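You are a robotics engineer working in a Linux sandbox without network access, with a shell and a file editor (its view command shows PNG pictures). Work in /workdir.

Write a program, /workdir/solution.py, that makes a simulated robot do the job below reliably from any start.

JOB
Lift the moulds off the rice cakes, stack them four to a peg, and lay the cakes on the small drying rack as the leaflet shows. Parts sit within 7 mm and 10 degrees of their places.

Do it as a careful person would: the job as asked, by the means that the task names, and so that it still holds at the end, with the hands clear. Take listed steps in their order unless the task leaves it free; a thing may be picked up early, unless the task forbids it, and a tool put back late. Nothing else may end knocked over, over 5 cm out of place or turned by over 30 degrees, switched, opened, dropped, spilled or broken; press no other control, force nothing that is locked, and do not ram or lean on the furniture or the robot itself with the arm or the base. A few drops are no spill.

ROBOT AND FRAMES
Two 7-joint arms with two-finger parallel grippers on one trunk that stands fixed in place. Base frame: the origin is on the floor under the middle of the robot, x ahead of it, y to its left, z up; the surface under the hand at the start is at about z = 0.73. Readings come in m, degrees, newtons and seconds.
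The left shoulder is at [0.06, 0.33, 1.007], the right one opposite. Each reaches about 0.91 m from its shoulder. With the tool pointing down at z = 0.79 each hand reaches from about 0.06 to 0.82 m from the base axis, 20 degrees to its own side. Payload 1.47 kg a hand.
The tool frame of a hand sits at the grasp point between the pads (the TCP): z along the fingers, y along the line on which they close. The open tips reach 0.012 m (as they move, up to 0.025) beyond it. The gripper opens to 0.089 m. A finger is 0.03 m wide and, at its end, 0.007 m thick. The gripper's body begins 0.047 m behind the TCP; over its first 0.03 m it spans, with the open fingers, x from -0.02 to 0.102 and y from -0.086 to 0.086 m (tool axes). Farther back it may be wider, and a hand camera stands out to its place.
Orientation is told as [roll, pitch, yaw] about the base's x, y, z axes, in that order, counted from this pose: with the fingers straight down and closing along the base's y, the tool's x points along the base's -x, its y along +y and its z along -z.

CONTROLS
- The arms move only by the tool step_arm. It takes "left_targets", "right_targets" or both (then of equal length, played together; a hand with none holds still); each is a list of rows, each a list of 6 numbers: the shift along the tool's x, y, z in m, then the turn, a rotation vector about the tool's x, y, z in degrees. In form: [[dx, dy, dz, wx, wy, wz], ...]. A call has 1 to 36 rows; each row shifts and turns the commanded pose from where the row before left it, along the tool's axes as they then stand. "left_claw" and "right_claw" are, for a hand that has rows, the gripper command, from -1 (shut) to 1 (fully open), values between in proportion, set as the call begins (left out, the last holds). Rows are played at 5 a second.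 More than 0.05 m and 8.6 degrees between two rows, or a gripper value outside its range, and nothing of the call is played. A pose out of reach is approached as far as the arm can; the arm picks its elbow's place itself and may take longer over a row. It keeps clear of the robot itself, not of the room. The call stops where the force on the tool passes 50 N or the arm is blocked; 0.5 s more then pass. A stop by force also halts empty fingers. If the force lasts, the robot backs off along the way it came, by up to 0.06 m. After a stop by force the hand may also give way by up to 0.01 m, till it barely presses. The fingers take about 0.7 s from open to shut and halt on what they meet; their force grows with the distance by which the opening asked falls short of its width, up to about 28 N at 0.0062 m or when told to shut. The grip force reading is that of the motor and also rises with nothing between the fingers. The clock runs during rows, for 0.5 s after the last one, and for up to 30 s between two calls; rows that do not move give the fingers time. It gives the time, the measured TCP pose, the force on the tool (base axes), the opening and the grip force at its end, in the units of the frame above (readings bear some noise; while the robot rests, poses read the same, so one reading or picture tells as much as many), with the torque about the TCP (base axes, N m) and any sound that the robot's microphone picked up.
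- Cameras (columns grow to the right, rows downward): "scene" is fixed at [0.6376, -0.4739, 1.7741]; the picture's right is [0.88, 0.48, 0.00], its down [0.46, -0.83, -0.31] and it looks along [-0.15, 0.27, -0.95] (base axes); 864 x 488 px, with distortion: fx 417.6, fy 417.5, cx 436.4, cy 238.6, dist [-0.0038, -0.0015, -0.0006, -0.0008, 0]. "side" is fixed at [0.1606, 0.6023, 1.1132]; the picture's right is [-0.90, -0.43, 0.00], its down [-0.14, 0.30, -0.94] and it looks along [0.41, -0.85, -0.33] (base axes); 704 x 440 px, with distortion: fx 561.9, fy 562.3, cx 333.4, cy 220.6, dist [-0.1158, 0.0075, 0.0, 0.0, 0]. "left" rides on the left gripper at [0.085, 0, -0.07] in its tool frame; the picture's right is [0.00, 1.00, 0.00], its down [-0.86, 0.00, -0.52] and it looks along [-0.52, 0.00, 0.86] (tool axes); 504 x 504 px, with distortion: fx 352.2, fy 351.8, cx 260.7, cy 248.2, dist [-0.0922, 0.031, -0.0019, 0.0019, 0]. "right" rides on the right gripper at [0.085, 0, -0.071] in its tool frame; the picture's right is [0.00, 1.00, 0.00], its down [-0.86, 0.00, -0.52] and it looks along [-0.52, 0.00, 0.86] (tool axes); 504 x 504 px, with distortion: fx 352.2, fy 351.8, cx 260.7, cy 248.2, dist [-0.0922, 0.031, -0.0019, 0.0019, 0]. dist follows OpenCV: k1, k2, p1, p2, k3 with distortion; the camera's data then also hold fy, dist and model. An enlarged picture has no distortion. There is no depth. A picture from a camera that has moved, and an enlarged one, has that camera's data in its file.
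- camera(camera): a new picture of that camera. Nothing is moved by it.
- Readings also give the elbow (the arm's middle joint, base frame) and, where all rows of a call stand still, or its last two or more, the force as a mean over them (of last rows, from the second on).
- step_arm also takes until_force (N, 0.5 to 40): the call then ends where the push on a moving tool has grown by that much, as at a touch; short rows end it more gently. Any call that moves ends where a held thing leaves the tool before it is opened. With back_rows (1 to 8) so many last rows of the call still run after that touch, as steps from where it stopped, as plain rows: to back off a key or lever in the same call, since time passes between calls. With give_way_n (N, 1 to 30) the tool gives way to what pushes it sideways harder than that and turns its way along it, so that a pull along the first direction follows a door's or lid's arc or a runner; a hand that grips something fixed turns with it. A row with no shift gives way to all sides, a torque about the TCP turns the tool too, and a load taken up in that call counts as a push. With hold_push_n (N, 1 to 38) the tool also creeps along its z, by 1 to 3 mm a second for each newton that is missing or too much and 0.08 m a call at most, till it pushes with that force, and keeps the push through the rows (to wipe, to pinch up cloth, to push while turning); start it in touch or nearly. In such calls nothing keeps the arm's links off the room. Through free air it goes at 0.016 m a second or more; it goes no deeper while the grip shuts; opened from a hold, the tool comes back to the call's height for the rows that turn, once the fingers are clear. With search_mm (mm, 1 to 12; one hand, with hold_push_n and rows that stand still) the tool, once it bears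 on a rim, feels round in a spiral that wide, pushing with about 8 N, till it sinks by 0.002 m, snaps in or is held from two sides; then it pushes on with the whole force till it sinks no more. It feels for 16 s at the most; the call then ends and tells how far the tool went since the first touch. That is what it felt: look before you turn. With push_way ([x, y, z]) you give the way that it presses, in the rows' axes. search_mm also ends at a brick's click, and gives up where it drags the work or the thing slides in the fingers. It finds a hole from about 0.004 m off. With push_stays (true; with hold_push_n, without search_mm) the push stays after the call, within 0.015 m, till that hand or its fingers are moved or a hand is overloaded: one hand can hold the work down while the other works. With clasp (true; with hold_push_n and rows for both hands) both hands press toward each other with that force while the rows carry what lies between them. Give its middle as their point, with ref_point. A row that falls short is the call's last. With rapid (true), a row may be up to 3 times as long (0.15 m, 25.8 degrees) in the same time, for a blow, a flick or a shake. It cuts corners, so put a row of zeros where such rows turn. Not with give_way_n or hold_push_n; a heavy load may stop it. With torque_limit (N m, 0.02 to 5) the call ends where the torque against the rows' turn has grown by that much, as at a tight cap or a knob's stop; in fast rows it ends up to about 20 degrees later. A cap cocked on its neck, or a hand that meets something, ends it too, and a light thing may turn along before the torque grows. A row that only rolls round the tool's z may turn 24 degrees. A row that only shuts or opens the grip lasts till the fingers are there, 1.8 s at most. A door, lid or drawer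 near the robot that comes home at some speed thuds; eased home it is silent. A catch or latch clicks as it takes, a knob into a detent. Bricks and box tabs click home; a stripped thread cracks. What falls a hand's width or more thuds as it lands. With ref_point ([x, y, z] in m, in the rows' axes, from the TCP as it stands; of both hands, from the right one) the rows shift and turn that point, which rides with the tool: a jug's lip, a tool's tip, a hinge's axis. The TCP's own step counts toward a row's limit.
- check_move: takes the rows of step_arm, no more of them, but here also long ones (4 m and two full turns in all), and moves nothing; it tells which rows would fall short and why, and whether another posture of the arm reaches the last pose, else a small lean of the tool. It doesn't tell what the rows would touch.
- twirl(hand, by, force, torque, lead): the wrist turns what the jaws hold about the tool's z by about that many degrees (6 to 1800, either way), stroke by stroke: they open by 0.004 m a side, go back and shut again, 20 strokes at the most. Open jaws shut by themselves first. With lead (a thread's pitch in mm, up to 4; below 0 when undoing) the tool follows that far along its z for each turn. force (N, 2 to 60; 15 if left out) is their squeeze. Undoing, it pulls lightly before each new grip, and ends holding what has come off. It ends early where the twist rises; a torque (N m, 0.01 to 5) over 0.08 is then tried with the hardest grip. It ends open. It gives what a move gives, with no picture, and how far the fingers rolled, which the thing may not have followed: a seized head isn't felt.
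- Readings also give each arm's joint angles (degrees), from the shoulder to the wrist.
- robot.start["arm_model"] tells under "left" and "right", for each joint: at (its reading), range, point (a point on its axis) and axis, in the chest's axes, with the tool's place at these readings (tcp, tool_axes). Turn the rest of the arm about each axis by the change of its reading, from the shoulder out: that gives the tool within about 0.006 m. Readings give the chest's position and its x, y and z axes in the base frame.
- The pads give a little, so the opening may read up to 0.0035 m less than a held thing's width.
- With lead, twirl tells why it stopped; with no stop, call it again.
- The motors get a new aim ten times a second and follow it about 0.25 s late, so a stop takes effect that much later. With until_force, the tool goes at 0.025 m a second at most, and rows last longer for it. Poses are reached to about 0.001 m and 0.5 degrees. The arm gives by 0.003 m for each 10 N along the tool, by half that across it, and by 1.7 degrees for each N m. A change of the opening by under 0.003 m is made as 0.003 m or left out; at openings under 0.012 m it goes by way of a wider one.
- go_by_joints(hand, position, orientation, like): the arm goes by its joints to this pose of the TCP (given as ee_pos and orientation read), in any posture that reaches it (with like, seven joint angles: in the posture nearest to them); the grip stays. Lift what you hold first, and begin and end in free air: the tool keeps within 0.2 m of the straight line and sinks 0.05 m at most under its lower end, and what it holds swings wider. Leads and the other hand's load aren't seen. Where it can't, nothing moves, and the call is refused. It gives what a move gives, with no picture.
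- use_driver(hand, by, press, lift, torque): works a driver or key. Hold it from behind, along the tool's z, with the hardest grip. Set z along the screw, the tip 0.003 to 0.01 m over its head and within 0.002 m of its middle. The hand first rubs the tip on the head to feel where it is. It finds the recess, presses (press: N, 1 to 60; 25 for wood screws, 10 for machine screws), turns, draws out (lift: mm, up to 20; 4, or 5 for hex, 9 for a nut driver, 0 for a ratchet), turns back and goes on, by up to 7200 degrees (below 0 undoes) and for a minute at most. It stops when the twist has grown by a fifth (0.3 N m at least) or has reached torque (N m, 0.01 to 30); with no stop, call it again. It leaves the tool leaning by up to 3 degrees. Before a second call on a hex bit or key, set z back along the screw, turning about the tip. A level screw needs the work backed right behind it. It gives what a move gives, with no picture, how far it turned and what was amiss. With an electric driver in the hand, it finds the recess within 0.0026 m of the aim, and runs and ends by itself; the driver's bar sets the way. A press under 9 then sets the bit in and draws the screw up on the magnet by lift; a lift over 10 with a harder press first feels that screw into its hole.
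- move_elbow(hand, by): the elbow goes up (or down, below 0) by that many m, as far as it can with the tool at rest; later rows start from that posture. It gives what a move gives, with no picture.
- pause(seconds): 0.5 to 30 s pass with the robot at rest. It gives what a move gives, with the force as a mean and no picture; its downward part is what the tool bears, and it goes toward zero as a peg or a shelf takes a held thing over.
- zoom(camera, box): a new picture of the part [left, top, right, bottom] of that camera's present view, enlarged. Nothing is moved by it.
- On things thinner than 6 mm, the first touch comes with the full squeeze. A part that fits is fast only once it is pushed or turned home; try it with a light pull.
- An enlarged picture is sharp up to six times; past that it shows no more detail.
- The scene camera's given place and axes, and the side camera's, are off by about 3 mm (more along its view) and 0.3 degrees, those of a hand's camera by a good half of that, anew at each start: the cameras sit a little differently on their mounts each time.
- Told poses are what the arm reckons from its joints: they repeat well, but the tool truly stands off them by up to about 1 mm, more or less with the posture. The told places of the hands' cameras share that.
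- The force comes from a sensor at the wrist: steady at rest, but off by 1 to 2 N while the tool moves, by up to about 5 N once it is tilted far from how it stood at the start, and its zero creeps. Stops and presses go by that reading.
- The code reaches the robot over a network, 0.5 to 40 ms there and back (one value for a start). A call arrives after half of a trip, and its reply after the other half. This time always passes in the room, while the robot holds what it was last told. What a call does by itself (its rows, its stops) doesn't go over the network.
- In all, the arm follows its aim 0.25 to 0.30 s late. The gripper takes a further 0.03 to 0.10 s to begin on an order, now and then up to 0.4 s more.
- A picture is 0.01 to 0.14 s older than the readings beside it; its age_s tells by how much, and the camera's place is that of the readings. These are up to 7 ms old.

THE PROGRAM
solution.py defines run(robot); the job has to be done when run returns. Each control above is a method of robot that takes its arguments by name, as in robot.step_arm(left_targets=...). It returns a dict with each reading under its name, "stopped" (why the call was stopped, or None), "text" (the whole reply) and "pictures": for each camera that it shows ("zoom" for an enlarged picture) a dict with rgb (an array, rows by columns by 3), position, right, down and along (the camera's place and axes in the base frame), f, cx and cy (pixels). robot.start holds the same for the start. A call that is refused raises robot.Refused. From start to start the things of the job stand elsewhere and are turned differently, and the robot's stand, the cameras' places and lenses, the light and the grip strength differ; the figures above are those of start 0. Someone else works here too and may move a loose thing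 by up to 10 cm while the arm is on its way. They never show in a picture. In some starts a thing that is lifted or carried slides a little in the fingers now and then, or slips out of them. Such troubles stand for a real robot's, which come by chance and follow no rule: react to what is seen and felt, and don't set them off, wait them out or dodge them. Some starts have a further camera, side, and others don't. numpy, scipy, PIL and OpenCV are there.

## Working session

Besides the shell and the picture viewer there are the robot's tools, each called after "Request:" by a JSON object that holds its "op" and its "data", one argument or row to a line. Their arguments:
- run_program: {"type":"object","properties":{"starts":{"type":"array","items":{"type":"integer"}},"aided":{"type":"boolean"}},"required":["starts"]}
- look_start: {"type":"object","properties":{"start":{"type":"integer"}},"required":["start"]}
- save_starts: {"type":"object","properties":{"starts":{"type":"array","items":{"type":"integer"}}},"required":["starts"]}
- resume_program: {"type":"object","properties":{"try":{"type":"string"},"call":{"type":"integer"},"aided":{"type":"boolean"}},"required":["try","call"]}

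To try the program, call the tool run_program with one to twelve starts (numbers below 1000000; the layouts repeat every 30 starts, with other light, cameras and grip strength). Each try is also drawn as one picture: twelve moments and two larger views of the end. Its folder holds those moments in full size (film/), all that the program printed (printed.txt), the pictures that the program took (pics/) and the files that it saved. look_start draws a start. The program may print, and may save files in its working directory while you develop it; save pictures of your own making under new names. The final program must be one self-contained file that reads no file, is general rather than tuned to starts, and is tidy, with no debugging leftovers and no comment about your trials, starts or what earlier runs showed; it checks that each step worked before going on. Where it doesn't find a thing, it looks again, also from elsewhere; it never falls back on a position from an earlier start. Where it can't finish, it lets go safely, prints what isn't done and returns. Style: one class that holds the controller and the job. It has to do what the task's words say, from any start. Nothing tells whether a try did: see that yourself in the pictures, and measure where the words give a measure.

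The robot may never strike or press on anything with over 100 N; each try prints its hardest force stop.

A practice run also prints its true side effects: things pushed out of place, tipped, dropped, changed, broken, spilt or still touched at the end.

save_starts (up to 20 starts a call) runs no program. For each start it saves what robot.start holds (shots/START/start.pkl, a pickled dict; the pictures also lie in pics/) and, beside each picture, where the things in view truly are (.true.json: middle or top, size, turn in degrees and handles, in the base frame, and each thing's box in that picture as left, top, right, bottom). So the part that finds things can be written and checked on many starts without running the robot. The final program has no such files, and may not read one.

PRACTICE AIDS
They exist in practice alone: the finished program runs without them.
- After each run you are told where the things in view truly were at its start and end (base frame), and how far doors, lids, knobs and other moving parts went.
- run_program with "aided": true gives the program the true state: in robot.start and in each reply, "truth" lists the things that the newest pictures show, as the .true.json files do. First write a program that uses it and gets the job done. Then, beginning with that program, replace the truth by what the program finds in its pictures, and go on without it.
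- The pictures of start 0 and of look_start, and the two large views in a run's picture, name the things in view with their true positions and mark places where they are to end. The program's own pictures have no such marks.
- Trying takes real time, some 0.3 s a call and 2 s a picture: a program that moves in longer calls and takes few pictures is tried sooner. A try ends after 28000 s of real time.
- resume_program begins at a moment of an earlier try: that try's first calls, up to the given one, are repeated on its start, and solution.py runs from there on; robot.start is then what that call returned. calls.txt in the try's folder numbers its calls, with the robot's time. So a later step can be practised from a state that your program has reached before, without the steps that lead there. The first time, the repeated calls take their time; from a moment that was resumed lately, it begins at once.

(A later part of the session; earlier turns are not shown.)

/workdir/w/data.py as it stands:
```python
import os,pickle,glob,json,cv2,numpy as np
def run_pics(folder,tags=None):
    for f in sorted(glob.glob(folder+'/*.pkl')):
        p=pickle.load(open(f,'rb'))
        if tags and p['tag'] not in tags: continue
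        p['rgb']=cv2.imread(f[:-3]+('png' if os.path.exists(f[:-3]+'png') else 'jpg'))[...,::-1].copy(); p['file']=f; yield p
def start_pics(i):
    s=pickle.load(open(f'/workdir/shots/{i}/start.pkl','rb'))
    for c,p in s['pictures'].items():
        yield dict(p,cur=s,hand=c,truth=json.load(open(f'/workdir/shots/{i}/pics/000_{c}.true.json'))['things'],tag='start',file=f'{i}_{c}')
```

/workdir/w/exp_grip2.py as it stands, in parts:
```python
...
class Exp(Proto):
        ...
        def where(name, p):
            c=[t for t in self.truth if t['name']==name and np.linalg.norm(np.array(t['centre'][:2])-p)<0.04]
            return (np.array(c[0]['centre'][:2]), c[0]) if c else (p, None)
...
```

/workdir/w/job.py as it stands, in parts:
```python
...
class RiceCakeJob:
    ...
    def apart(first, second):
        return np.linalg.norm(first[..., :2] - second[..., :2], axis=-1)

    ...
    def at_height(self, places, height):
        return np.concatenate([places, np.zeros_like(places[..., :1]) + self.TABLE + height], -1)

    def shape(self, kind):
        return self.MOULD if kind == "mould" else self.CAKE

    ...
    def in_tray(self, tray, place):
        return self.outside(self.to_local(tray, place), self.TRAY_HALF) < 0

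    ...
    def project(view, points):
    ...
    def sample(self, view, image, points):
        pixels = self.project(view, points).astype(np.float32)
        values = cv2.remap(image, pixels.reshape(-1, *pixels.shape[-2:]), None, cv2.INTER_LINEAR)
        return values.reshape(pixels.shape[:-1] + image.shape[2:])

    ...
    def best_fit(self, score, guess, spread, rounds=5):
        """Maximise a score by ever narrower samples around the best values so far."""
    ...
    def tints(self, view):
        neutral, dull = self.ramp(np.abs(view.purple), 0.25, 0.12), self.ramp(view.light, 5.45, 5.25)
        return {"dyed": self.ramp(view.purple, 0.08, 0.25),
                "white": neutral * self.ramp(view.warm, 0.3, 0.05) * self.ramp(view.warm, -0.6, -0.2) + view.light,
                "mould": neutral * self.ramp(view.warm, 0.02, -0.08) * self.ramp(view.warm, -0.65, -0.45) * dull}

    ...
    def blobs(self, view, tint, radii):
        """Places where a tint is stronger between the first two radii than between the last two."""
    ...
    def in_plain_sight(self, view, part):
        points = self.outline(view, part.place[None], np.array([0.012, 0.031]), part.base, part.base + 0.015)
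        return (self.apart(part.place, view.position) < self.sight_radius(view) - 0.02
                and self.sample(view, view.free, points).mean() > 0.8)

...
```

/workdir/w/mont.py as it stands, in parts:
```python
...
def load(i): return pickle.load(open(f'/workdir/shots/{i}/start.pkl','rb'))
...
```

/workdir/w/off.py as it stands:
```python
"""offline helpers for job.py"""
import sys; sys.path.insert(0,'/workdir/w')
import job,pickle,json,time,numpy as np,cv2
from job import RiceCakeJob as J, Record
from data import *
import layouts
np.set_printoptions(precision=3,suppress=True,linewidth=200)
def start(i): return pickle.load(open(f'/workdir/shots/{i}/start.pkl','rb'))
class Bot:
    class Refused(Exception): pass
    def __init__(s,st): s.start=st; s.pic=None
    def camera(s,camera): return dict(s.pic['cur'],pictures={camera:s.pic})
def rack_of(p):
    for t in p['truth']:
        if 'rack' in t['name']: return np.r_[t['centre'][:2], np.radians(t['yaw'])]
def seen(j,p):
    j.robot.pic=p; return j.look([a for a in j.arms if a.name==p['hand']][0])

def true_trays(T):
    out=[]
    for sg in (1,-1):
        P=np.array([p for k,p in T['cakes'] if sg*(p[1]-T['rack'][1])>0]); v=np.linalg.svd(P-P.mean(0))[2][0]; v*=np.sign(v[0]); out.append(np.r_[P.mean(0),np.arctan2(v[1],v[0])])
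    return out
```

View /tmp/a.png

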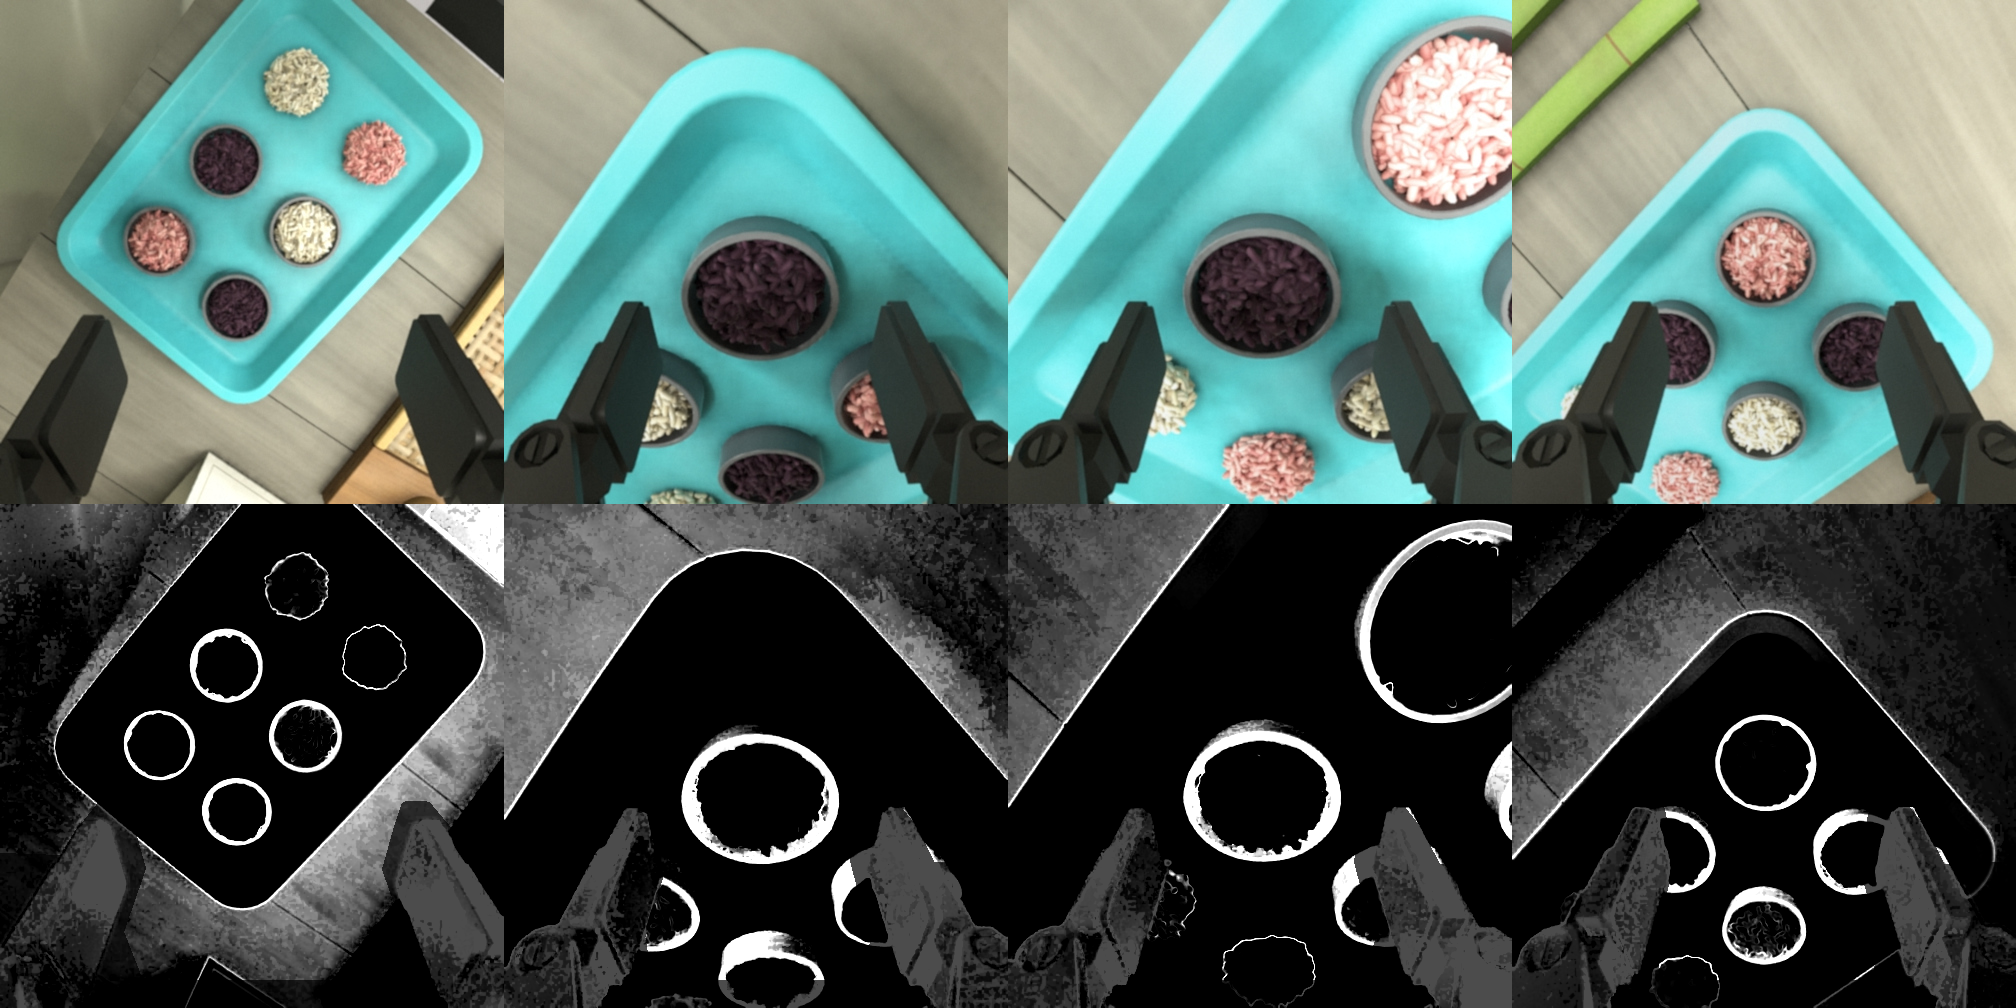

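```bash
cd /workdir/w; cat > u15.py <<'E'
from off import *
d,i=sys.argv[1],int(sys.argv[1].split('start')[1]); ims=[]
for p in run_pics('/workdir/runs/'+d):
    if int(p['file'].split('/')[-1][:3]) not in map(int,sys.argv[2:]): continue
    print({k:v for k,v in p.items() if k not in('rgb','cur','truth','state')}, [(a.name,a.mount*1000) for a in p['state']['arms']])
    j=J(Bot(start(i%30))); vars(j).update(p['state']); v=seen(j,p); im=cv2.resize(p['rgb'][...,::-1],None,fx=1.5,fy=1.5)
    for t in p['truth']:
        if 'mould' in t['name']:
            c=np.array(t['centre'])
            for q in j.project(v,j.at_height(c[:2]+.02925*j.CIRCLE,c[2]-.73+.0075)): cv2.circle(im,tuple(np.round(q*1.5+.25).astype(int)),1,(0,0,255),-1)
    ims.append(im)
cv2.imwrite('/tmp/a.png',np.vstack([np.hstack(ims[:2]),np.hstack(ims[2:4])]))
E
python3 u15.py 014_start22 4 9 20 22; python3 - <<'E'
import pickle
for i in range(30):
    s=pickle.load(open(f'/workdir/shots/{i}/start.pkl','rb'))
    print(i,[(c,round(p['f'],1),p['rgb'].shape[:2],p.get('model'),p.get('dist')[:2]) for c,p in s['pictures'].items() if c in('left','right')])
E
```

```text
{'position': array([ 0.41 , -0.481,  1.043]), 'right': array([-0.6  ,  0.8  , -0.001]), 'down': array([0.793, 0.596, 0.126]), 'along': array([ 0.102,  0.075, -0.992]), 'f': 352.2, 'cx': 260.7, 'cy': 248.2, 'fy': 351.8, 'dist': array([-0.092,  0.031, -0.002,  0.002,  0.   ]), 'model': 'radial', 'age_s': 0.049, 'hand': 'right', 'tag': 'look_over', 'file': '/workdir/runs/014_start22/004_look_over.pkl'} [('left', array([-1.285,  1.376, -1.499, -1.311, -1.22 , -1.519])), ('right', array([0., 0., 0., 0., 0., 0.]))]
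{'position': array([ 0.557, -0.398,  0.863]), 'right': array([ 0.616, -0.788, -0.002]), 'down': array([-0.699, -0.547,  0.46 ]), 'along': array([-0.363, -0.281, -0.888]), 'f': 352.2, 'cx': 260.7, 'cy': 248.2, 'fy': 351.8, 'dist': array([-0.092,  0.031, -0.002,  0.002,  0.   ]), 'model': 'radial', 'age_s': 0.043, 'hand': 'right', 'tag': 'approach', 'file': '/workdir/runs/014_start22/009_approach.pkl'} [('left', array([-1.285,  1.376, -1.499, -1.311, -1.22 , -1.519])), ('right', array([ 1.607,  0.285,  2.484, -1.207, -3.007, -1.942]))]
{'position': array([0.471, 0.335, 0.864]), 'right': array([ 0.785, -0.619,  0.002]), 'down': array([-0.553, -0.699,  0.453]), 'along': array([-0.279, -0.357, -0.891]), 'f': 352.2, 'cx': 260.7, 'cy': 248.2, 'fy': 351.8, 'dist': array([-0.092,  0.031, -0.002,  0.002,  0.   ]), 'model': 'radial', 'age_s': 0.043, 'hand': 'right', 'tag': 'approach', 'file': '/workdir/runs/014_start22/020_approach.pkl'} [('left', array([-1.285,  1.376, -1.499, -1.311, -1.22 , -1.519])), ('right', array([ 1.607,  0.285,  2.484, -1.207, -3.007, -1.942]))]
{'position': array([0.545, 0.335, 0.952]), 'right': array([ 0.809, -0.588,  0.005]), 'down': array([-0.569, -0.78 ,  0.262]), 'along': array([-0.149, -0.215, -0.965]), 'f': 352.2, 'cx': 260.7, 'cy': 248.2, 'fy': 351.8, 'dist': array([-0.092,  0.031, -0.002,  0.002,  0.   ]), 'model': 'radial', 'age_s': 0.041, 'hand': 'right', 'tag': 'approach', 'file': '/workdir/runs/014_start22/022_approach.pkl'} [('left', array([-1.285,  1.376, -1.499, -1.311, -1.22 , -1.519])), ('right', array([ 1.607,  0.285,  2.484, -1.207, -3.007, -1.942]))]
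0 [('right', 352.2, (504, 504), 'radial', array([-0.0922,  0.031 ])), ('left', 352.2, (504, 504), 'radial', array([-0.0922,  0.031 ]))]
1 [('right', 352.2, (504, 504), 'radial', array([-0.0922,  0.031 ])), ('left', 352.2, (504, 504), 'radial', array([-0.0922,  0.031 ]))]
2 [('right', 352.2, (504, 504), 'radial', array([-0.0922,  0.031 ])), ('left', 352.2, (504, 504), 'radial', array([-0.0922,  0.031 ]))]
3 [('right', 352.2, (504, 504), 'radial', array([-0.0922,  0.031 ])), ('left', 352.2, (504, 504), 'radial', array([-0.0922,  0.031 ]))]
4 [('right', 352.2, (504, 504), 'radial', array([-0.0922,  0.031 ])), ('left', 352.2, (504, 504), 'radial', array([-0.0922,  0.031 ]))]
5 [('right', 352.2, (504, 504), 'radial', array([-0.0922,  0.031 ])), ('left', 352.2, (504, 504), 'radial', array([-0.0922,  0.031 ]))]
6 [('right', 352.2, (504, 504), 'radial', array([-0.0922,  0.031 ])), ('left', 352.2, (504, 504), 'radial', array([-0.0922,  0.031 ]))]
7 [('right', 352.2, (504, 504), 'radial', array([-0.0922,  0.031 ])), ('left', 352.2, (504, 504), 'radial', array([-0.0922,  0.031 ]))]
8 [('right', 352.2, (504, 504), 'radial', array([-0.0922,  0.031 ])), ('left', 352.2, (504, 504), 'radial', array([-0.0922,  0.031 ]))]
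9 [('right', 352.2, (504, 504), 'radial', array([-0.0922,  0.031 ])), ('left', 352.2, (504, 504), 'radial', array([-0.0922,  0.031 ]))]
10 [('right', 352.2, (504, 504), 'radial', array([-0.0922,  0.031 ])), ('left', 352.2, (504, 504), 'radial', array([-0.0922,  0.031 ]))]
11 [('right', 352.2, (504, 504), 'radial', array([-0.0922,  0.031 ])), ('left', 352.2, (504, 504), 'radial', array([-0.0922,  0.031 ]))]
12 [('right', 352.2, (504, 504), 'radial', array([-0.0922,  0.031 ])), ('left', 352.2, (504, 504), 'radial', array([-0.0922,  0.031 ]))]
13 [('right', 352.2, (504, 504), 'radial', array([-0.0922,  0.031 ])), ('left', 352.2, (504, 504), 'radial', array([-0.0922,  0.031 ]))]
14 [('right', 352.2, (504, 504), 'radial', array([-0.0922,  0.031 ])), ('left', 352.2, (504, 504), 'radial', array([-0.0922,  0.031 ]))]
15 [('right', 352.2, (504, 504), 'radial', array([-0.0922,  0.031 ])), ('left', 352.2, (504, 504), 'radial', array([-0.0922,  0.031 ]))]
16 [('right', 352.2, (504, 504), 'radial', array([-0.0922,  0.031 ])), ('left', 352.2, (504, 504), 'radial', array([-0.0922,  0.031 ]))]
17 [('right', 352.2, (504, 504), 'radial', array([-0.0922,  0.031 ])), ('left', 352.2, (504, 504), 'radial', array([-0.0922,  0.031 ]))]
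18 [('right', 352.2, (504, 504), 'radial', array([-0.0922,  0.031 ])), ('left', 352.2, (504, 504), 'radial', array([-0.0922,  0.031 ]))]
19 [('right', 352.2, (504, 504), 'radial', array([-0.0922,  0.031 ])), ('left', 352.2, (504, 504), 'radial', array([-0.0922,  0.031 ]))]
20 [('right', 352.2, (504, 504), 'radial', array([-0.0922,  0.031 ])), ('left', 352.2, (504, 504), 'radial', array([-0.0922,  0.031 ]))]
21 [('right', 352.2, (504, 504), 'radial', array([-0.0922,  0.031 ])), ('left', 352.2, (504, 504), 'radial', array([-0.0922,  0.031 ]))]
22 [('right', 352.2, (504, 504), 'radial', array([-0.0922,  0.031 ])), ('left', 352.2, (504, 504), 'radial', array([-0.0922,  0.031 ]))]
23 [('right', 352.2, (504, 504), 'radial', array([-0.0922,  0.031 ])), ('left', 352.2, (504, 504), 'radial', array([-0.0922,  0.031 ]))]
24 [('right', 352.2, (504, 504), 'radial', array([-0.0922,  0.031 ])), ('left', 352.2, (504, 504), 'radial', array([-0.0922,  0.031 ]))]
25 [('right', 352.2, (504, 504), 'radial', array([-0.0922,  0.031 ])), ('left', 352.2, (504, 504), 'radial', array([-0.0922,  0.031 ]))]
26 [('right', 352.2, (504, 504), 'radial', array([-0.0922,  0.031 ])), ('left', 352.2, (504, 504), 'radial', array([-0.0922,  0.031 ]))]
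27 [('right', 352.2, (504, 504), 'radial', array([-0.0922,  0.031 ])), ('left', 352.2, (504, 504), 'radial', array([-0.0922,  0.031 ]))]
28 [('right', 352.2, (504, 504), 'radial', array([-0.0922,  0.031 ])), ('left', 352.2, (504, 504), 'radial', array([-0.0922,  0.031 ]))]
29 [('right', 352.2, (504, 504), 'radial', array([-0.0922,  0.031 ])), ('left', 352.2, (504, 504), 'radial', array([-0.0922,  0.031 ]))]
```

View /tmp/a.png

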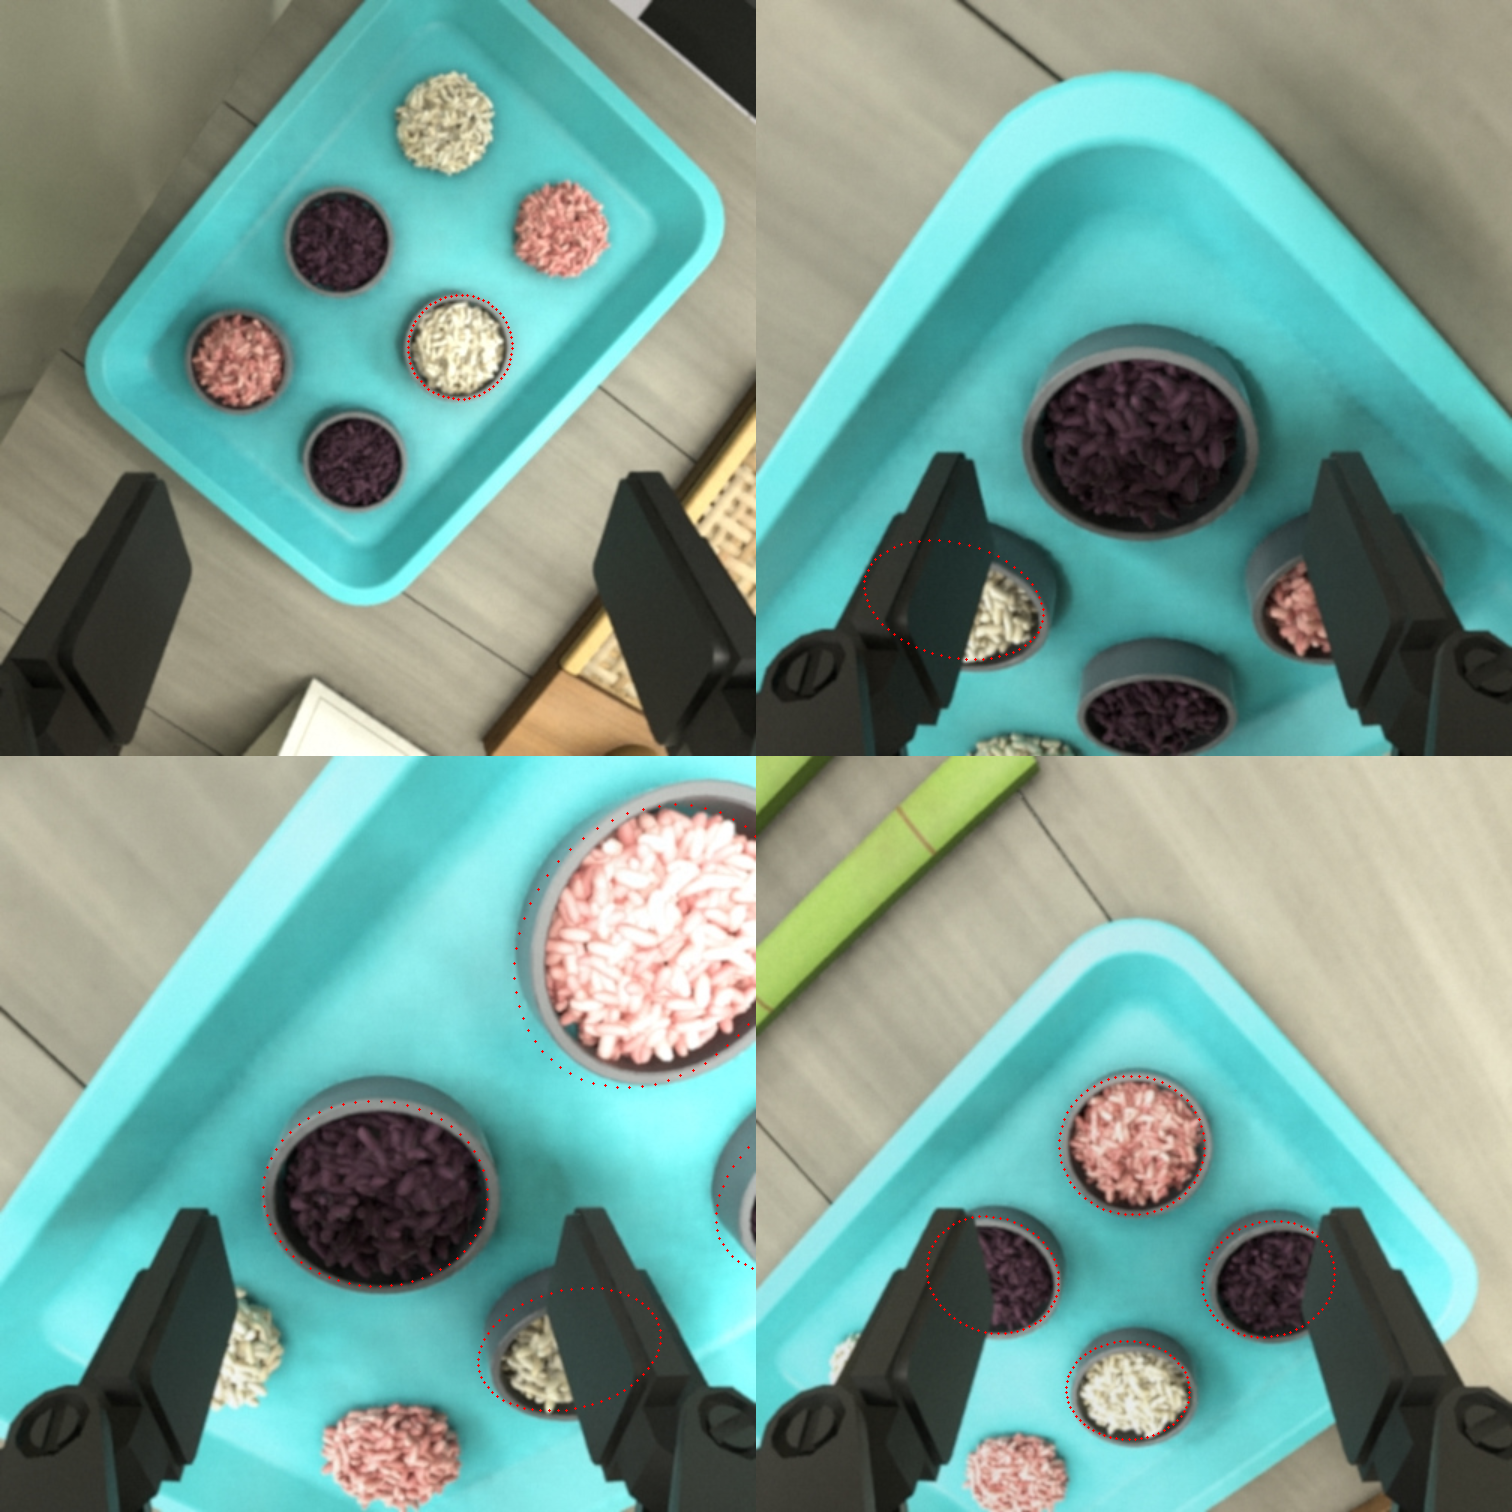

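```bash
cd /workdir/w; cat > u16.py <<'E'
from off import *
import glob
from multiprocessing import Pool
def ring(j,v,T,place):
    def sc(P):
        r=.02925*P[:,2]
        def pts(dr,low):
            facing=(v.position[:2]-P[:,:2])@j.CIRCLE.T>0
            return j.at_height(P[:,None,:2]+(r+dr)[:,None,None]*j.CIRCLE,np.where(facing,low,.018)[...,None])
        return (j.sample(v,T,pts(-.0008,.018))-j.sample(v,T,pts(.0008,.003))).mean(-1)
    b=j.best_fit(sc,np.r_[place,1],(.003,.003,.03),6); return b,sc(b[None])[0]
def one(d):
    i=int(d.split('start')[1]); R={}
    for p in run_pics(d,('look_over','approach')):
        n=int(p['file'].split('/')[-1][:3])
        if n>45: break
        j=J(Bot(start(i%30))); vars(j).update(p['state'])
        for a in j.arms: a.mount=np.zeros(6)
        v=seen(j,p); T=j.tints(v)['mould']
        if v.position[2]<.9 and p['tag']=='look_over': continue
        for g in j.blobs(v,T,(0.0255, 0.0305, 0.037)):
            if any(j.in_tray(t,g) for t in j.trays) and j.apart(g,v.position)<.12 and j.in_plain_sight(v,Record(place=g,base=.003)):
                b,s=ring(j,v,T,g)
                if s>.6: R.setdefault((p['hand'],round(v.position[2]-.73,1)),[]).append(b[2])
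    return f'{i} '+'  '.join(f'{k[0][0]}{k[1]}:{np.median(r):.3f}({len(r)})' for k,r in sorted(R.items()))
for l in Pool(2).imap(one,sorted(glob.glob('/workdir/runs/01[34]_start*'))): print(l,flush=True)
E
time python3 u16.py
```

```text
10 l0.2:0.996(6)  l0.3:0.991(4)  r0.1:0.978(10)  r0.2:0.991(19)  r0.3:0.989(4)
11 l0.2:1.020(6)  l0.3:1.005(4)  r0.1:1.016(9)  r0.2:1.013(15)  r0.3:1.002(4)
12 l0.2:1.007(6)  l0.3:0.997(4)  r0.1:1.025(7)  r0.2:1.016(14)  r0.3:1.003(4)
13 l0.2:1.011(6)  l0.3:1.008(4)  r0.1:1.009(10)  r0.2:1.006(17)  r0.3:1.009(4)
14 l0.2:1.002(6)  l0.3:0.996(4)  r0.1:0.998(8)  r0.2:1.001(14)  r0.3:0.994(4)
15 l0.2:0.982(6)  l0.3:0.988(4)  r0.1:1.015(8)  r0.2:1.012(14)  r0.3:0.995(4)
16 l0.2:1.017(6)  l0.3:1.016(4)  r0.1:1.038(8)  r0.2:1.023(15)  r0.3:1.013(4)
9 l0.2:1.013(6)  l0.3:1.002(4)  r0.1:1.031(6)  r0.2:1.020(13)  r0.3:1.006(4)
17 l0.1:1.025(1)  l0.2:1.015(7)  l0.3:1.009(4)  r0.1:1.023(8)  r0.2:1.018(17)  r0.3:1.005(4)
18 l0.2:1.005(6)  l0.3:1.008(4)  r0.1:1.014(9)  r0.2:1.012(15)  r0.3:0.999(4)
19 l0.2:1.002(6)  l0.3:1.006(4)  r0.1:1.027(9)  r0.2:1.020(16)  r0.3:1.010(4)
20 l0.1:1.042(1)  l0.2:1.028(7)  l0.3:1.024(4)  r0.1:1.022(8)  r0.2:1.014(17)  r0.3:1.005(4)
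21 l0.2:1.015(6)  l0.3:0.998(2)  r0.1:1.011(10)  r0.2:1.010(18)  r0.3:1.003(4)
22 l0.2:1.004(6)  l0.3:1.006(4)  r0.1:1.081(10)  r0.2:1.054(24)  r0.3:1.039(61)
23 l0.2:0.993(7)  l0.3:0.996(4)  r0.1:0.999(10)  r0.2:1.000(18)  r0.3:1.008(4)
24 l0.2:1.016(6)  l0.3:1.018(4)  r0.1:0.984(10)  r0.2:0.995(18)  r0.3:0.985(4)
real	0m15.948s
user	0m29.080s
sys	0m1.005s
```

```bash
cd /workdir/w; cat > u17.py <<'E'
from off import *
import glob
for d in sorted(glob.glob(f'/workdir/runs/{sys.argv[1]}_start*')):
    E=[];
    for f in sorted(glob.glob(d+'/*.pkl')):
        p=pickle.load(open(f,'rb')); c=p['cur']; E.append(np.r_[c['right_elbow'],c['right_joint angles'][:4],c['right_ee_pos'],int(f.split('/')[-1][:3])])
    E=np.array(E); k=E[:,1].argmin(); print(d[-7:],'min y',E[k],'min z',E[:,2].min(),'min x',E[:,0].min())
    if d.endswith('22'):
        for e in E:
            if e[1]<-.42 or e[2]<1.15: print('   ',e)
E
python3 u17.py 014; grep -n "SHORT" ../runs/014_start22/log.txt | cut -c1-200 | head -30; ls ../runs/014_start22/film; cat ../runs/014_start22/printed.txt
```

```text
start17 min y [  0.159  -0.479   1.245 -70.8    30.6    57.    110.8     0.556  -0.513   0.86    6.   ] min z 1.109 min x -0.0069
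start18 min y [  0.121  -0.516   1.231 -86.     36.3    66.8   111.6     0.522  -0.574   0.86    6.   ] min z 1.118 min x 0.002
start19 min y [  0.19   -0.409   1.263 -31.     20.5    -0.5   124.9     0.487  -0.595   0.784  14.   ] min z 1.1741 min x -0.1189
start20 min y [  -0.053   -0.503    1.222 -134.3     49.9    130.4    133.1      0.37    -0.462    1.011   67.   ] min z 1.1221 min x -0.053
start21 min y [  0.174  -0.43    1.263 -47.3    20.9    17.8   124.      0.474  -0.578   0.784   9.   ] min z 1.103 min x -0.088
start22 min y [  0.097  -0.569   1.18  -93.3    51.5    76.4   126.4     0.486  -0.527   0.785 153.   ] min z 0.954 min x -0.2299
    [  -0.169   -0.142    0.98   -41.2   -105.2    -11.1    179.2      0.205   -0.386    0.941   18.   ]
    [ 0.229 -0.123  1.138 45.9   54.6   25.7   57.8    0.421  0.275  0.859 19.   ]
    [ 0.237 -0.117  1.116 45.8   59.1   24.    62.     0.421  0.274  0.785 20.   ]
    [ 0.249 -0.13   1.119 42.3   58.5   23.6   54.1    0.508  0.286  0.859 22.   ]
    [  0.121  -0.071   1.141 -95.2   -55.7   135.1    79.6     0.433   0.191   0.783  36.   ]
    [  0.117  -0.446   1.275 -85.     19.6    62.7   123.8     0.491  -0.53    0.859  38.   ]
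    [  0.139  -0.485   1.248 -76.9    28.8    52.3   126.3     0.487  -0.529   0.784  39.   ]
    [  0.082  -0.054   1.116 -84.    -65.5   105.8    75.6     0.431   0.19    0.858  50.   ]
    [  0.082  -0.044   1.086 -84.5   -70.9   110.1    78.1     0.433   0.189   0.784  51.   ]
    [   0.188   -0.089    1.127 -112.5    -57.3    150.2     54.8      0.519    0.201    0.859   53.   ]
    [   0.187   -0.079    1.106 -111.7    -61.6    151.4     59.3      0.514    0.203    0.786   54.   ]
    [  0.09   -0.477   1.264 -98.4    26.6    77.3   126.9     0.489  -0.53    0.862  56.   ]
    [  0.118  -0.507   1.24  -86.3    32.8    61.2   129.1     0.485  -0.53    0.784  57.   ]
    [  -0.076   -0.442    1.247 -150.      44.3    146.7    151.6      0.27    -0.449    0.942   68.   ]
    [   0.065   -0.517    1.238 -104.2     40.8    105.8    131.7      0.524   -0.45     0.943   71.   ]
    [   0.026   -0.452    1.276 -129.5     25.3    101.     140.       0.401   -0.526    0.86    74.   ]
    [   0.076   -0.468    1.27  -104.7     23.      72.1    142.7      0.401   -0.522    0.783   75.   ]
    [  -0.12    -0.425    1.225 -164.4     48.2    124.9    151.8      0.363   -0.51     0.942   76.   ]
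    [  -0.12    -0.446    1.214 -156.1     53.5    140.5    140.7      0.302   -0.484    1.01    78.   ]
    [  -0.12    -0.446    1.214 -156.      53.5    140.5    140.7      0.302   -0.484    1.01    79.   ]
    [  -0.12    -0.446    1.214 -156.      53.5    140.5    140.7      0.302   -0.484    1.01    80.   ]
    [  -0.12    -0.446    1.214 -156.      53.5    140.5    140.7      0.302   -0.484    1.01    81.   ]
    [  -0.119   -0.447    1.214 -156.      53.5    140.5    140.7      0.303   -0.484    1.01    82.   ]
    [   0.072   -0.46     1.274 -108.2     23.9     88.4    138.7      0.493   -0.445    0.86    83.   ]
    [  0.114  -0.482   1.257 -87.4    27.1    63.4   140.7     0.489  -0.448   0.787  84.   ]
    [  -0.125   -0.423    1.221 -165.3     49.4    125.2    152.6      0.358   -0.508    0.942   85.   ]
    [  0.108  -0.478   1.26  -91.5    29.2    84.6   129.6     0.496  -0.44    0.861  87.   ]
    [  0.142  -0.498   1.239 -79.1    33.9    67.7   131.6     0.493  -0.443   0.785  88.   ]
    [  -0.115   -0.422    1.229 -164.7     46.9    125.5    151.7      0.365   -0.509    0.942   89.   ]
    [  -0.106   -0.508    1.178 -141.7     61.9    134.7    138.3      0.31    -0.485    1.012   96.   ]
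    [  -0.106   -0.509    1.178 -141.7     61.9    134.7    138.3      0.31    -0.485    1.012   97.   ]
    [  -0.106   -0.509    1.178 -141.7     61.9    134.7    138.3      0.31    -0.485    1.012   98.   ]
    [  -0.106   -0.509    1.178 -141.7     61.9    134.7    138.3      0.31    -0.485    1.012   99.   ]
    [  -0.106   -0.509    1.178 -141.7     61.9    134.7    138.3      0.311   -0.485    1.012  100.   ]
    [  -0.106   -0.509    1.178 -141.7     61.9    134.7    138.3      0.311   -0.485    1.012  101.   ]
    [  -0.106   -0.509    1.178 -141.7     61.9    134.7    138.3      0.31    -0.485    1.012  102.   ]
    [  -0.106   -0.509    1.178 -141.7     61.9    134.7    138.3      0.31    -0.485    1.012  103.   ]
    [  -0.106   -0.509    1.178 -141.7     61.9    134.7    138.3      0.31    -0.485    1.012  104.   ]
    [   0.02    -0.49     1.255 -121.7     35.2    106.3    144.5      0.411   -0.436    0.859  113.   ]
    [   0.07    -0.487    1.26  -105.9     29.2     83.5    147.5      0.407   -0.438    0.784  114.   ]
    [  -0.007   -0.521    1.226 -123.7     44.8    106.9    147.5      0.406   -0.439    0.861  119.   ]
    [   0.043   -0.523    1.233 -110.6     39.      86.3    149.2      0.407   -0.437    0.784  120.   ]
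    [  -0.146   -0.432    1.196 -164.2     56.3    126.5    157.       0.359   -0.497    0.943  123.   ]
    [   0.015   -0.464    1.269 -117.      37.5    156.5    143.7      0.394   -0.129    1.032  124.   ]
    [  -0.228   -0.391    0.961 -176.3    105.     126.     159.8      0.192   -0.507    0.94   128.   ]
    [  -0.228   -0.386    0.955 -176.9    106.6    129.2    161.4      0.177   -0.505    0.938  129.   ]
    [  -0.228   -0.385    0.954 -177.     106.9    130.     160.7      0.162   -0.512    0.934  130.   ]
    [  -0.228   -0.386    0.954 -176.6    107.1    131.9    159.9      0.132   -0.527    0.928  131.   ]
    [  -0.23    -0.393    0.985 -174.8    101.6    135.6    164.5      0.172   -0.488    0.931  132.   ]
    [  -0.086   -0.551    1.142 -133.2     68.1    121.7    154.8      0.379   -0.354    0.944  134.   ]
    [  -0.139   -0.424    1.207 -165.8     53.2    126.2    155.5      0.356   -0.502    0.941  137.   ]
    [   0.008   -0.497    1.248 -124.7     36.3     98.5    138.6      0.403   -0.523    0.86   139.   ]
    [   0.046   -0.512    1.242 -110.8     34.6     78.3    141.3      0.4     -0.523    0.783  140.   ]
    [   0.024   -0.427    1.286 -139.1     21.3    108.6    143.9      0.402   -0.525    0.86   143.   ]
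    [   0.087   -0.429    1.286 -103.4     14.2     69.3    147.7      0.399   -0.523    0.783  144.   ]
    [  -0.029   -0.54     1.199 -123.3     55.9    129.     150.6      0.384   -0.438    0.94   151.   ]
    [  0.075  -0.554   1.202 -99.6    47.8    87.9   124.3     0.487  -0.531   0.86  152.   ]
    [  0.097  -0.569   1.18  -93.3    51.5    76.4   126.4     0.486  -0.527   0.785 153.   ]
    [  -0.13    -0.424    1.216 -165.2     50.8    126.5    154.6      0.362   -0.503    0.941  158.   ]
    [   0.03    -0.431    1.285 -135.2     21.3    105.9    141.7      0.396   -0.523    0.86   160.   ]
    [   0.089   -0.444    1.281 -100.1     17.4     67.7    143.5      0.402   -0.524    0.785  161.   ]
    [  -0.119   -0.482    1.19  -148.3     59.2    136.9    140.3      0.301   -0.484    1.008  166.   ]
    [  -0.119   -0.482    1.19  -148.3     59.2    136.9    140.3      0.301   -0.484    1.008  167.   ]
    [  -0.119   -0.482    1.19  -148.3     59.2    136.9    140.3      0.301   -0.484    1.008  168.   ]
    [  -0.119   -0.482    1.19  -148.3     59.3    136.9    140.3      0.301   -0.484    1.008  169.   ]
    [  -0.119   -0.483    1.19  -148.3     59.3    136.9    140.3      0.301   -0.484    1.008  170.   ]
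    [  -0.119   -0.483    1.19  -148.3     59.3    136.9    140.3      0.301   -0.484    1.008  171.   ]
    [  -0.119   -0.483    1.19  -148.3     59.3    136.9    140.3      0.301   -0.484    1.008  172.   ]
    [  -0.119   -0.483    1.19  -148.3     59.3    136.9    140.3      0.301   -0.484    1.008  173.   ]
    [  -0.119   -0.483    1.19  -148.3     59.3    136.9    140.3      0.301   -0.484    1.008  174.   ]
    [  -0.119   -0.483    1.19  -148.3     59.3    136.9    140.3      0.301   -0.484    1.008  175.   ]
    [  -0.119   -0.483    1.19  -148.3     59.3    136.9    140.3      0.301   -0.484    1.008  176.   ]
    [  -0.119   -0.483    1.19  -148.3     59.3    136.9    140.3      0.301   -0.484    1.008  177.   ]
    [  -0.086   -0.513    1.191 -140.1     56.2    118.4    158.8      0.323   -0.43     0.86   178.   ]
    [  -0.043   -0.517    1.215 -133.      46.7     99.9    162.       0.321   -0.429    0.784  179.   ]
    [  -0.087   -0.509    1.194 -140.9     55.6    119.     159.       0.32    -0.43     0.86   180.   ]
    [  0.1    -0.439   1.281 -94.8    24.7   111.7   145.      0.415  -0.224   0.86  181.   ]
    [  0.098  -0.428   1.285 -96.1    22.6   113.1   144.9     0.416  -0.222   0.861 183.   ]
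    [  -0.116   -0.487    1.188 -147.      59.6    136.7    139.8      0.303   -0.484    1.01   190.   ]
    [  -0.116   -0.487    1.188 -147.      59.6    136.7    139.8      0.303   -0.484    1.01   191.   ]
    [  -0.116   -0.487    1.188 -147.      59.6    136.7    139.8      0.303   -0.484    1.01   192.   ]
    [  -0.116   -0.487    1.188 -147.      59.6    136.7    139.8      0.303   -0.484    1.01   193.   ]
    [  -0.116   -0.487    1.188 -146.9     59.6    136.7    139.8      0.303   -0.484    1.01   194.   ]
    [  -0.116   -0.488    1.188 -146.9     59.6    136.7    139.8      0.303   -0.484    1.01   195.   ]
    [  -0.116   -0.488    1.188 -146.9     59.6    136.7    139.8      0.303   -0.484    1.01   196.   ]
    [  -0.116   -0.488    1.188 -146.9     59.6    136.7    139.8      0.303   -0.484    1.01   197.   ]
    [  -0.116   -0.488    1.188 -146.9     59.6    136.7    139.8      0.303   -0.484    1.01   198.   ]
    [  -0.116   -0.488    1.188 -146.9     59.7    136.7    139.8      0.303   -0.484    1.01   199.   ]
    [  -0.116   -0.488    1.188 -146.9     59.7    136.7    139.8      0.303   -0.484    1.01   200.   ]
    [  -0.116   -0.488    1.188 -146.9     59.7    136.8    139.8      0.303   -0.484    1.01   201.   ]
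    [  -0.116   -0.488    1.188 -146.9     59.7    136.7    139.8      0.303   -0.484    1.01   202.   ]
    [  -0.116   -0.488    1.188 -146.9     59.7    136.7    139.8      0.303   -0.484    1.01   203.   ]
    [  -0.116   -0.488    1.188 -146.9     59.8    136.7    139.8      0.303   -0.484    1.01   204.   ]
    [  -0.071   -0.431    1.255 -158.3     37.8    120.5    154.1      0.315   -0.518    0.86   205.   ]
    [   0.006   -0.431    1.282 -144.6     22.4    100.8    157.8      0.315   -0.517    0.783  206.   ]
    [  -0.071   -0.428    1.256 -159.2     37.6    121.5    154.6      0.313   -0.516    0.86   207.   ]
start23 min y [  0.201  -0.418   1.254 -35.4    24.     11.2   118.1     0.514  -0.549   0.784  44.   ] min z 1.124 min x -0.079
start24 min y [  0.234  -0.425   1.229 -28.5    31.5    -0.8   105.2     0.542  -0.612   0.784  44.   ] min z 1.1061 min x -0.0659
99:    mv r t=85.4 [  0.229  -0.098   0.941 157.409  24.   ] SHORT err[ -23.6 -287.6   -0.4] F[-0.1, -0.2, 0.1] w0.0889 g0.1 J[ -41 -106  -11  179    8   91  -50] {'opening': 0.089}  [('right hand out
101:    mv r t=87.0 [  0.229  -0.098   0.941 157.409  24.   ] SHORT err[ -23.7 -287.6   -0.2] F[0.2, -0.1, 0.0] w0.0889 g0.1 J[ -41 -105  -11  179    8   91  -51] {'opening': 0.089}  [('right hand out
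103:    mv r t=88.5 [  0.229  -0.098   0.941 157.409  24.   ] SHORT err[ -23.7 -287.6   -0.1] F[0.0, 0.0, -0.1] w0.0889 g0.0 J[ -41 -105  -11  179    8   91  -51] {'opening': 0.089}  [('right hand out
109:    mv r t=92.9 [  0.419   0.275   0.86  231.828   4.   ] SHORT err[-169.5 -523.    65.1] F[-0.2, -0.1, -0.4] w0.0709 g0.1 J[-10 -98  31 178  40  83 -29] {'opening': 0.071}  [('right hand out of r
428:    mv r t=340.4 [  0.213   0.262   0.941 146.056  24.   ] SHORT err[  12.6 -116.7    0. ] F[-0.4, -0.4, 0.3] w0.0889 g0.0 J[-76 -20 151  98 -10  77 125] {'opening': 0.089}  [('right hand out of r
431:    mv r t=342.8 [  0.213   0.262   0.941 146.056  24.   ] SHORT err[  13.2 -116.7    0.3] F[-0.2, -0.2, 0.3] w0.0889 g0.1 J[-76 -20 151  98 -10  77 125] {'opening': 0.089}  [('right hand out of r
434:    mv r t=345.2 [  0.213   0.262   0.941 146.056  24.   ] SHORT err[  13.2 -116.7    0.3] F[-0.1, -0.2, 0.3] w0.0889 g0.1 J[-76 -20 151  98 -10  77 125] {'opening': 0.089}  [('right hand out of r
809:    mv r t=701.8 [  0.193  -0.507   0.941 206.328  24.   ] SHORT err[11.2  9.8 -1.4] F[-0.3, 0.2, -0.3] w0.0889 g0.0 J[-176  104  125  161  -46   96  -36] {'opening': 0.089} stopped in row 16 (rig
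812:    mv r t=704.4 [  0.193  -0.507   0.941 206.328  24.   ] SHORT err[ 3.7  3.7 -0.9] F[0.0, 0.4, -0.3] w0.0889 g0.0 J[-176  105  126  160  -47   97  -36] {'opening': 0.089} stopped in row 3 (right
815:    mv r t=707.0 [  0.193  -0.507   0.941 206.328  24.   ] SHORT err[-0.9  0.1 -1.2] F[0.0, 0.5, -0.1] w0.0889 g0.1 J[-176  105  126  160  -47   98  -36] {'opening': 0.089} stopped in row 3 (right
819:    mv r t=710.6 [  0.226  -0.099   0.941 157.604  24.   ] SHORT err[ -37.7 -405.    -2.5] F[-0.2, 0.1, -0.4] w0.0889 g0.1 J[-176  106  127  160  -47  100  -34] {'opening': 0.089} stopped in row 2
822:    mv r t=713.1 [  0.226  -0.099   0.941 157.604  24.   ] SHORT err[ -41.6 -404.7   -2.9] F[0.0, 0.4, 0.1] w0.0889 g0.0 J[-177  106  128  161  -47  100  -33] {'opening': 0.089} stopped in row 2 (
825:    mv r t=715.6 [  0.226  -0.099   0.941 157.604  24.   ] SHORT err[ -46.5 -405.    -3.5] F[-0.2, 0.5, -0.1] w0.0889 g0.1 J[-177  106  129  161  -48  102  -31] {'opening': 0.089} stopped in row 2
829:    mv r t=719.2 [  0.207   0.218   0.941 198.524  24.   ] SHORT err[ -33.2 -721.9   -4. ] F[-0.5, 0.1, -0.5] w0.0889 g0.0 J[-177  107  130  162  -48  103  -30] {'opening': 0.089} stopped in row 2
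832:    mv r t=722.2 [  0.207   0.218   0.941 198.524  24.   ] SHORT err[ -38.8 -725.8   -5.6] F[0.0, 0.5, -0.1] w0.0889 g0.0 J[-177  107  130  161  -48  104  -29] {'opening': 0.089}  [('right hand ou
835:    mv r t=725.2 [  0.207   0.218   0.941 198.524  24.   ] SHORT err[ -44.2 -729.7   -7.5] F[-0.1, 0.5, 0.1] w0.0889 g0.1 J[-177  107  130  161  -49  105  -28] {'opening': 0.089}  [('right hand ou
839:    mv r t=730.4 [  0.511  -0.502   0.941 200.2    24.   ] SHORT err[-360.8  -16.7   -9.1] F[-0.3, 0.5, 0.1] w0.0889 g0.1 J[-177  107  131  160  -50  108  -25] {'opening': 0.089} stopped in row 2 
842:    mv r t=734.3 [  0.511  -0.502   0.941 200.2    24.   ] SHORT err[-375.3  -23.1  -11.4] F[1.7, -0.9, -0.9] w0.0886 g0.0 J[-177  107  132  160  -52  111  -22] {'opening': 0.089} stopped in row 2
845:    mv r t=736.6 [  0.511  -0.502   0.941 200.2    24.   ] SHORT err[-377.3  -25.   -13. ] F[-0.1, 0.4, 0.0] w0.0889 g0.0 J[-177  107  132  160  -52  112  -20] {'opening': 0.089} stopped in row 2 
849:    mv r t=740.1 [  0.543  -0.123   0.941 186.787  24.   ] SHORT err[-401.7 -395.1  -11.5] F[0.0, 0.3, 0.0] w0.0889 g0.0 J[-176  106  132  160  -51  111  -17] {'opening': 0.089} stopped in row 3 (
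852:    mv r t=742.8 [  0.543  -0.123   0.941 186.787  24.   ] SHORT err[-389.  -381.7  -10.8] F[-0.2, 0.3, 0.1] w0.0889 g0.0 J[-174  106  134  162  -49  109  -14] {'opening': 0.089} stopped in row 3 
855:    mv r t=745.5 [  0.543  -0.123   0.941 186.787  24.   ] SHORT err[-370.9 -364.4  -10. ] F[-0.1, 0.4, 0.0] w0.0889 g0.0 J[-172  104  136  164  -47  106  -10] {'opening': 0.089} stopped in row 3 
939:    mv r t=827.1 [  0.548  -0.037   0.803 173.167   3.288] SHORT err[ 1.1 -0.7  2.4] F[-0.4, 0.3, 0.7] w0.0587 g19.8 J[-121  -33  149  106   21   44   25] {'guard': 6.0, 'step': 0.004} stopped in 
00_0s.png
01_39s.png
02_88s.png
03_127s.png
04_194s.png
05_314s.png
06_441s.png
07_674s.png
08_788s.png
09_924s.png
10_1141s.png
11_1281s.png
Not in place: 4 mould, 1 black, 1 pink, 2 white
```

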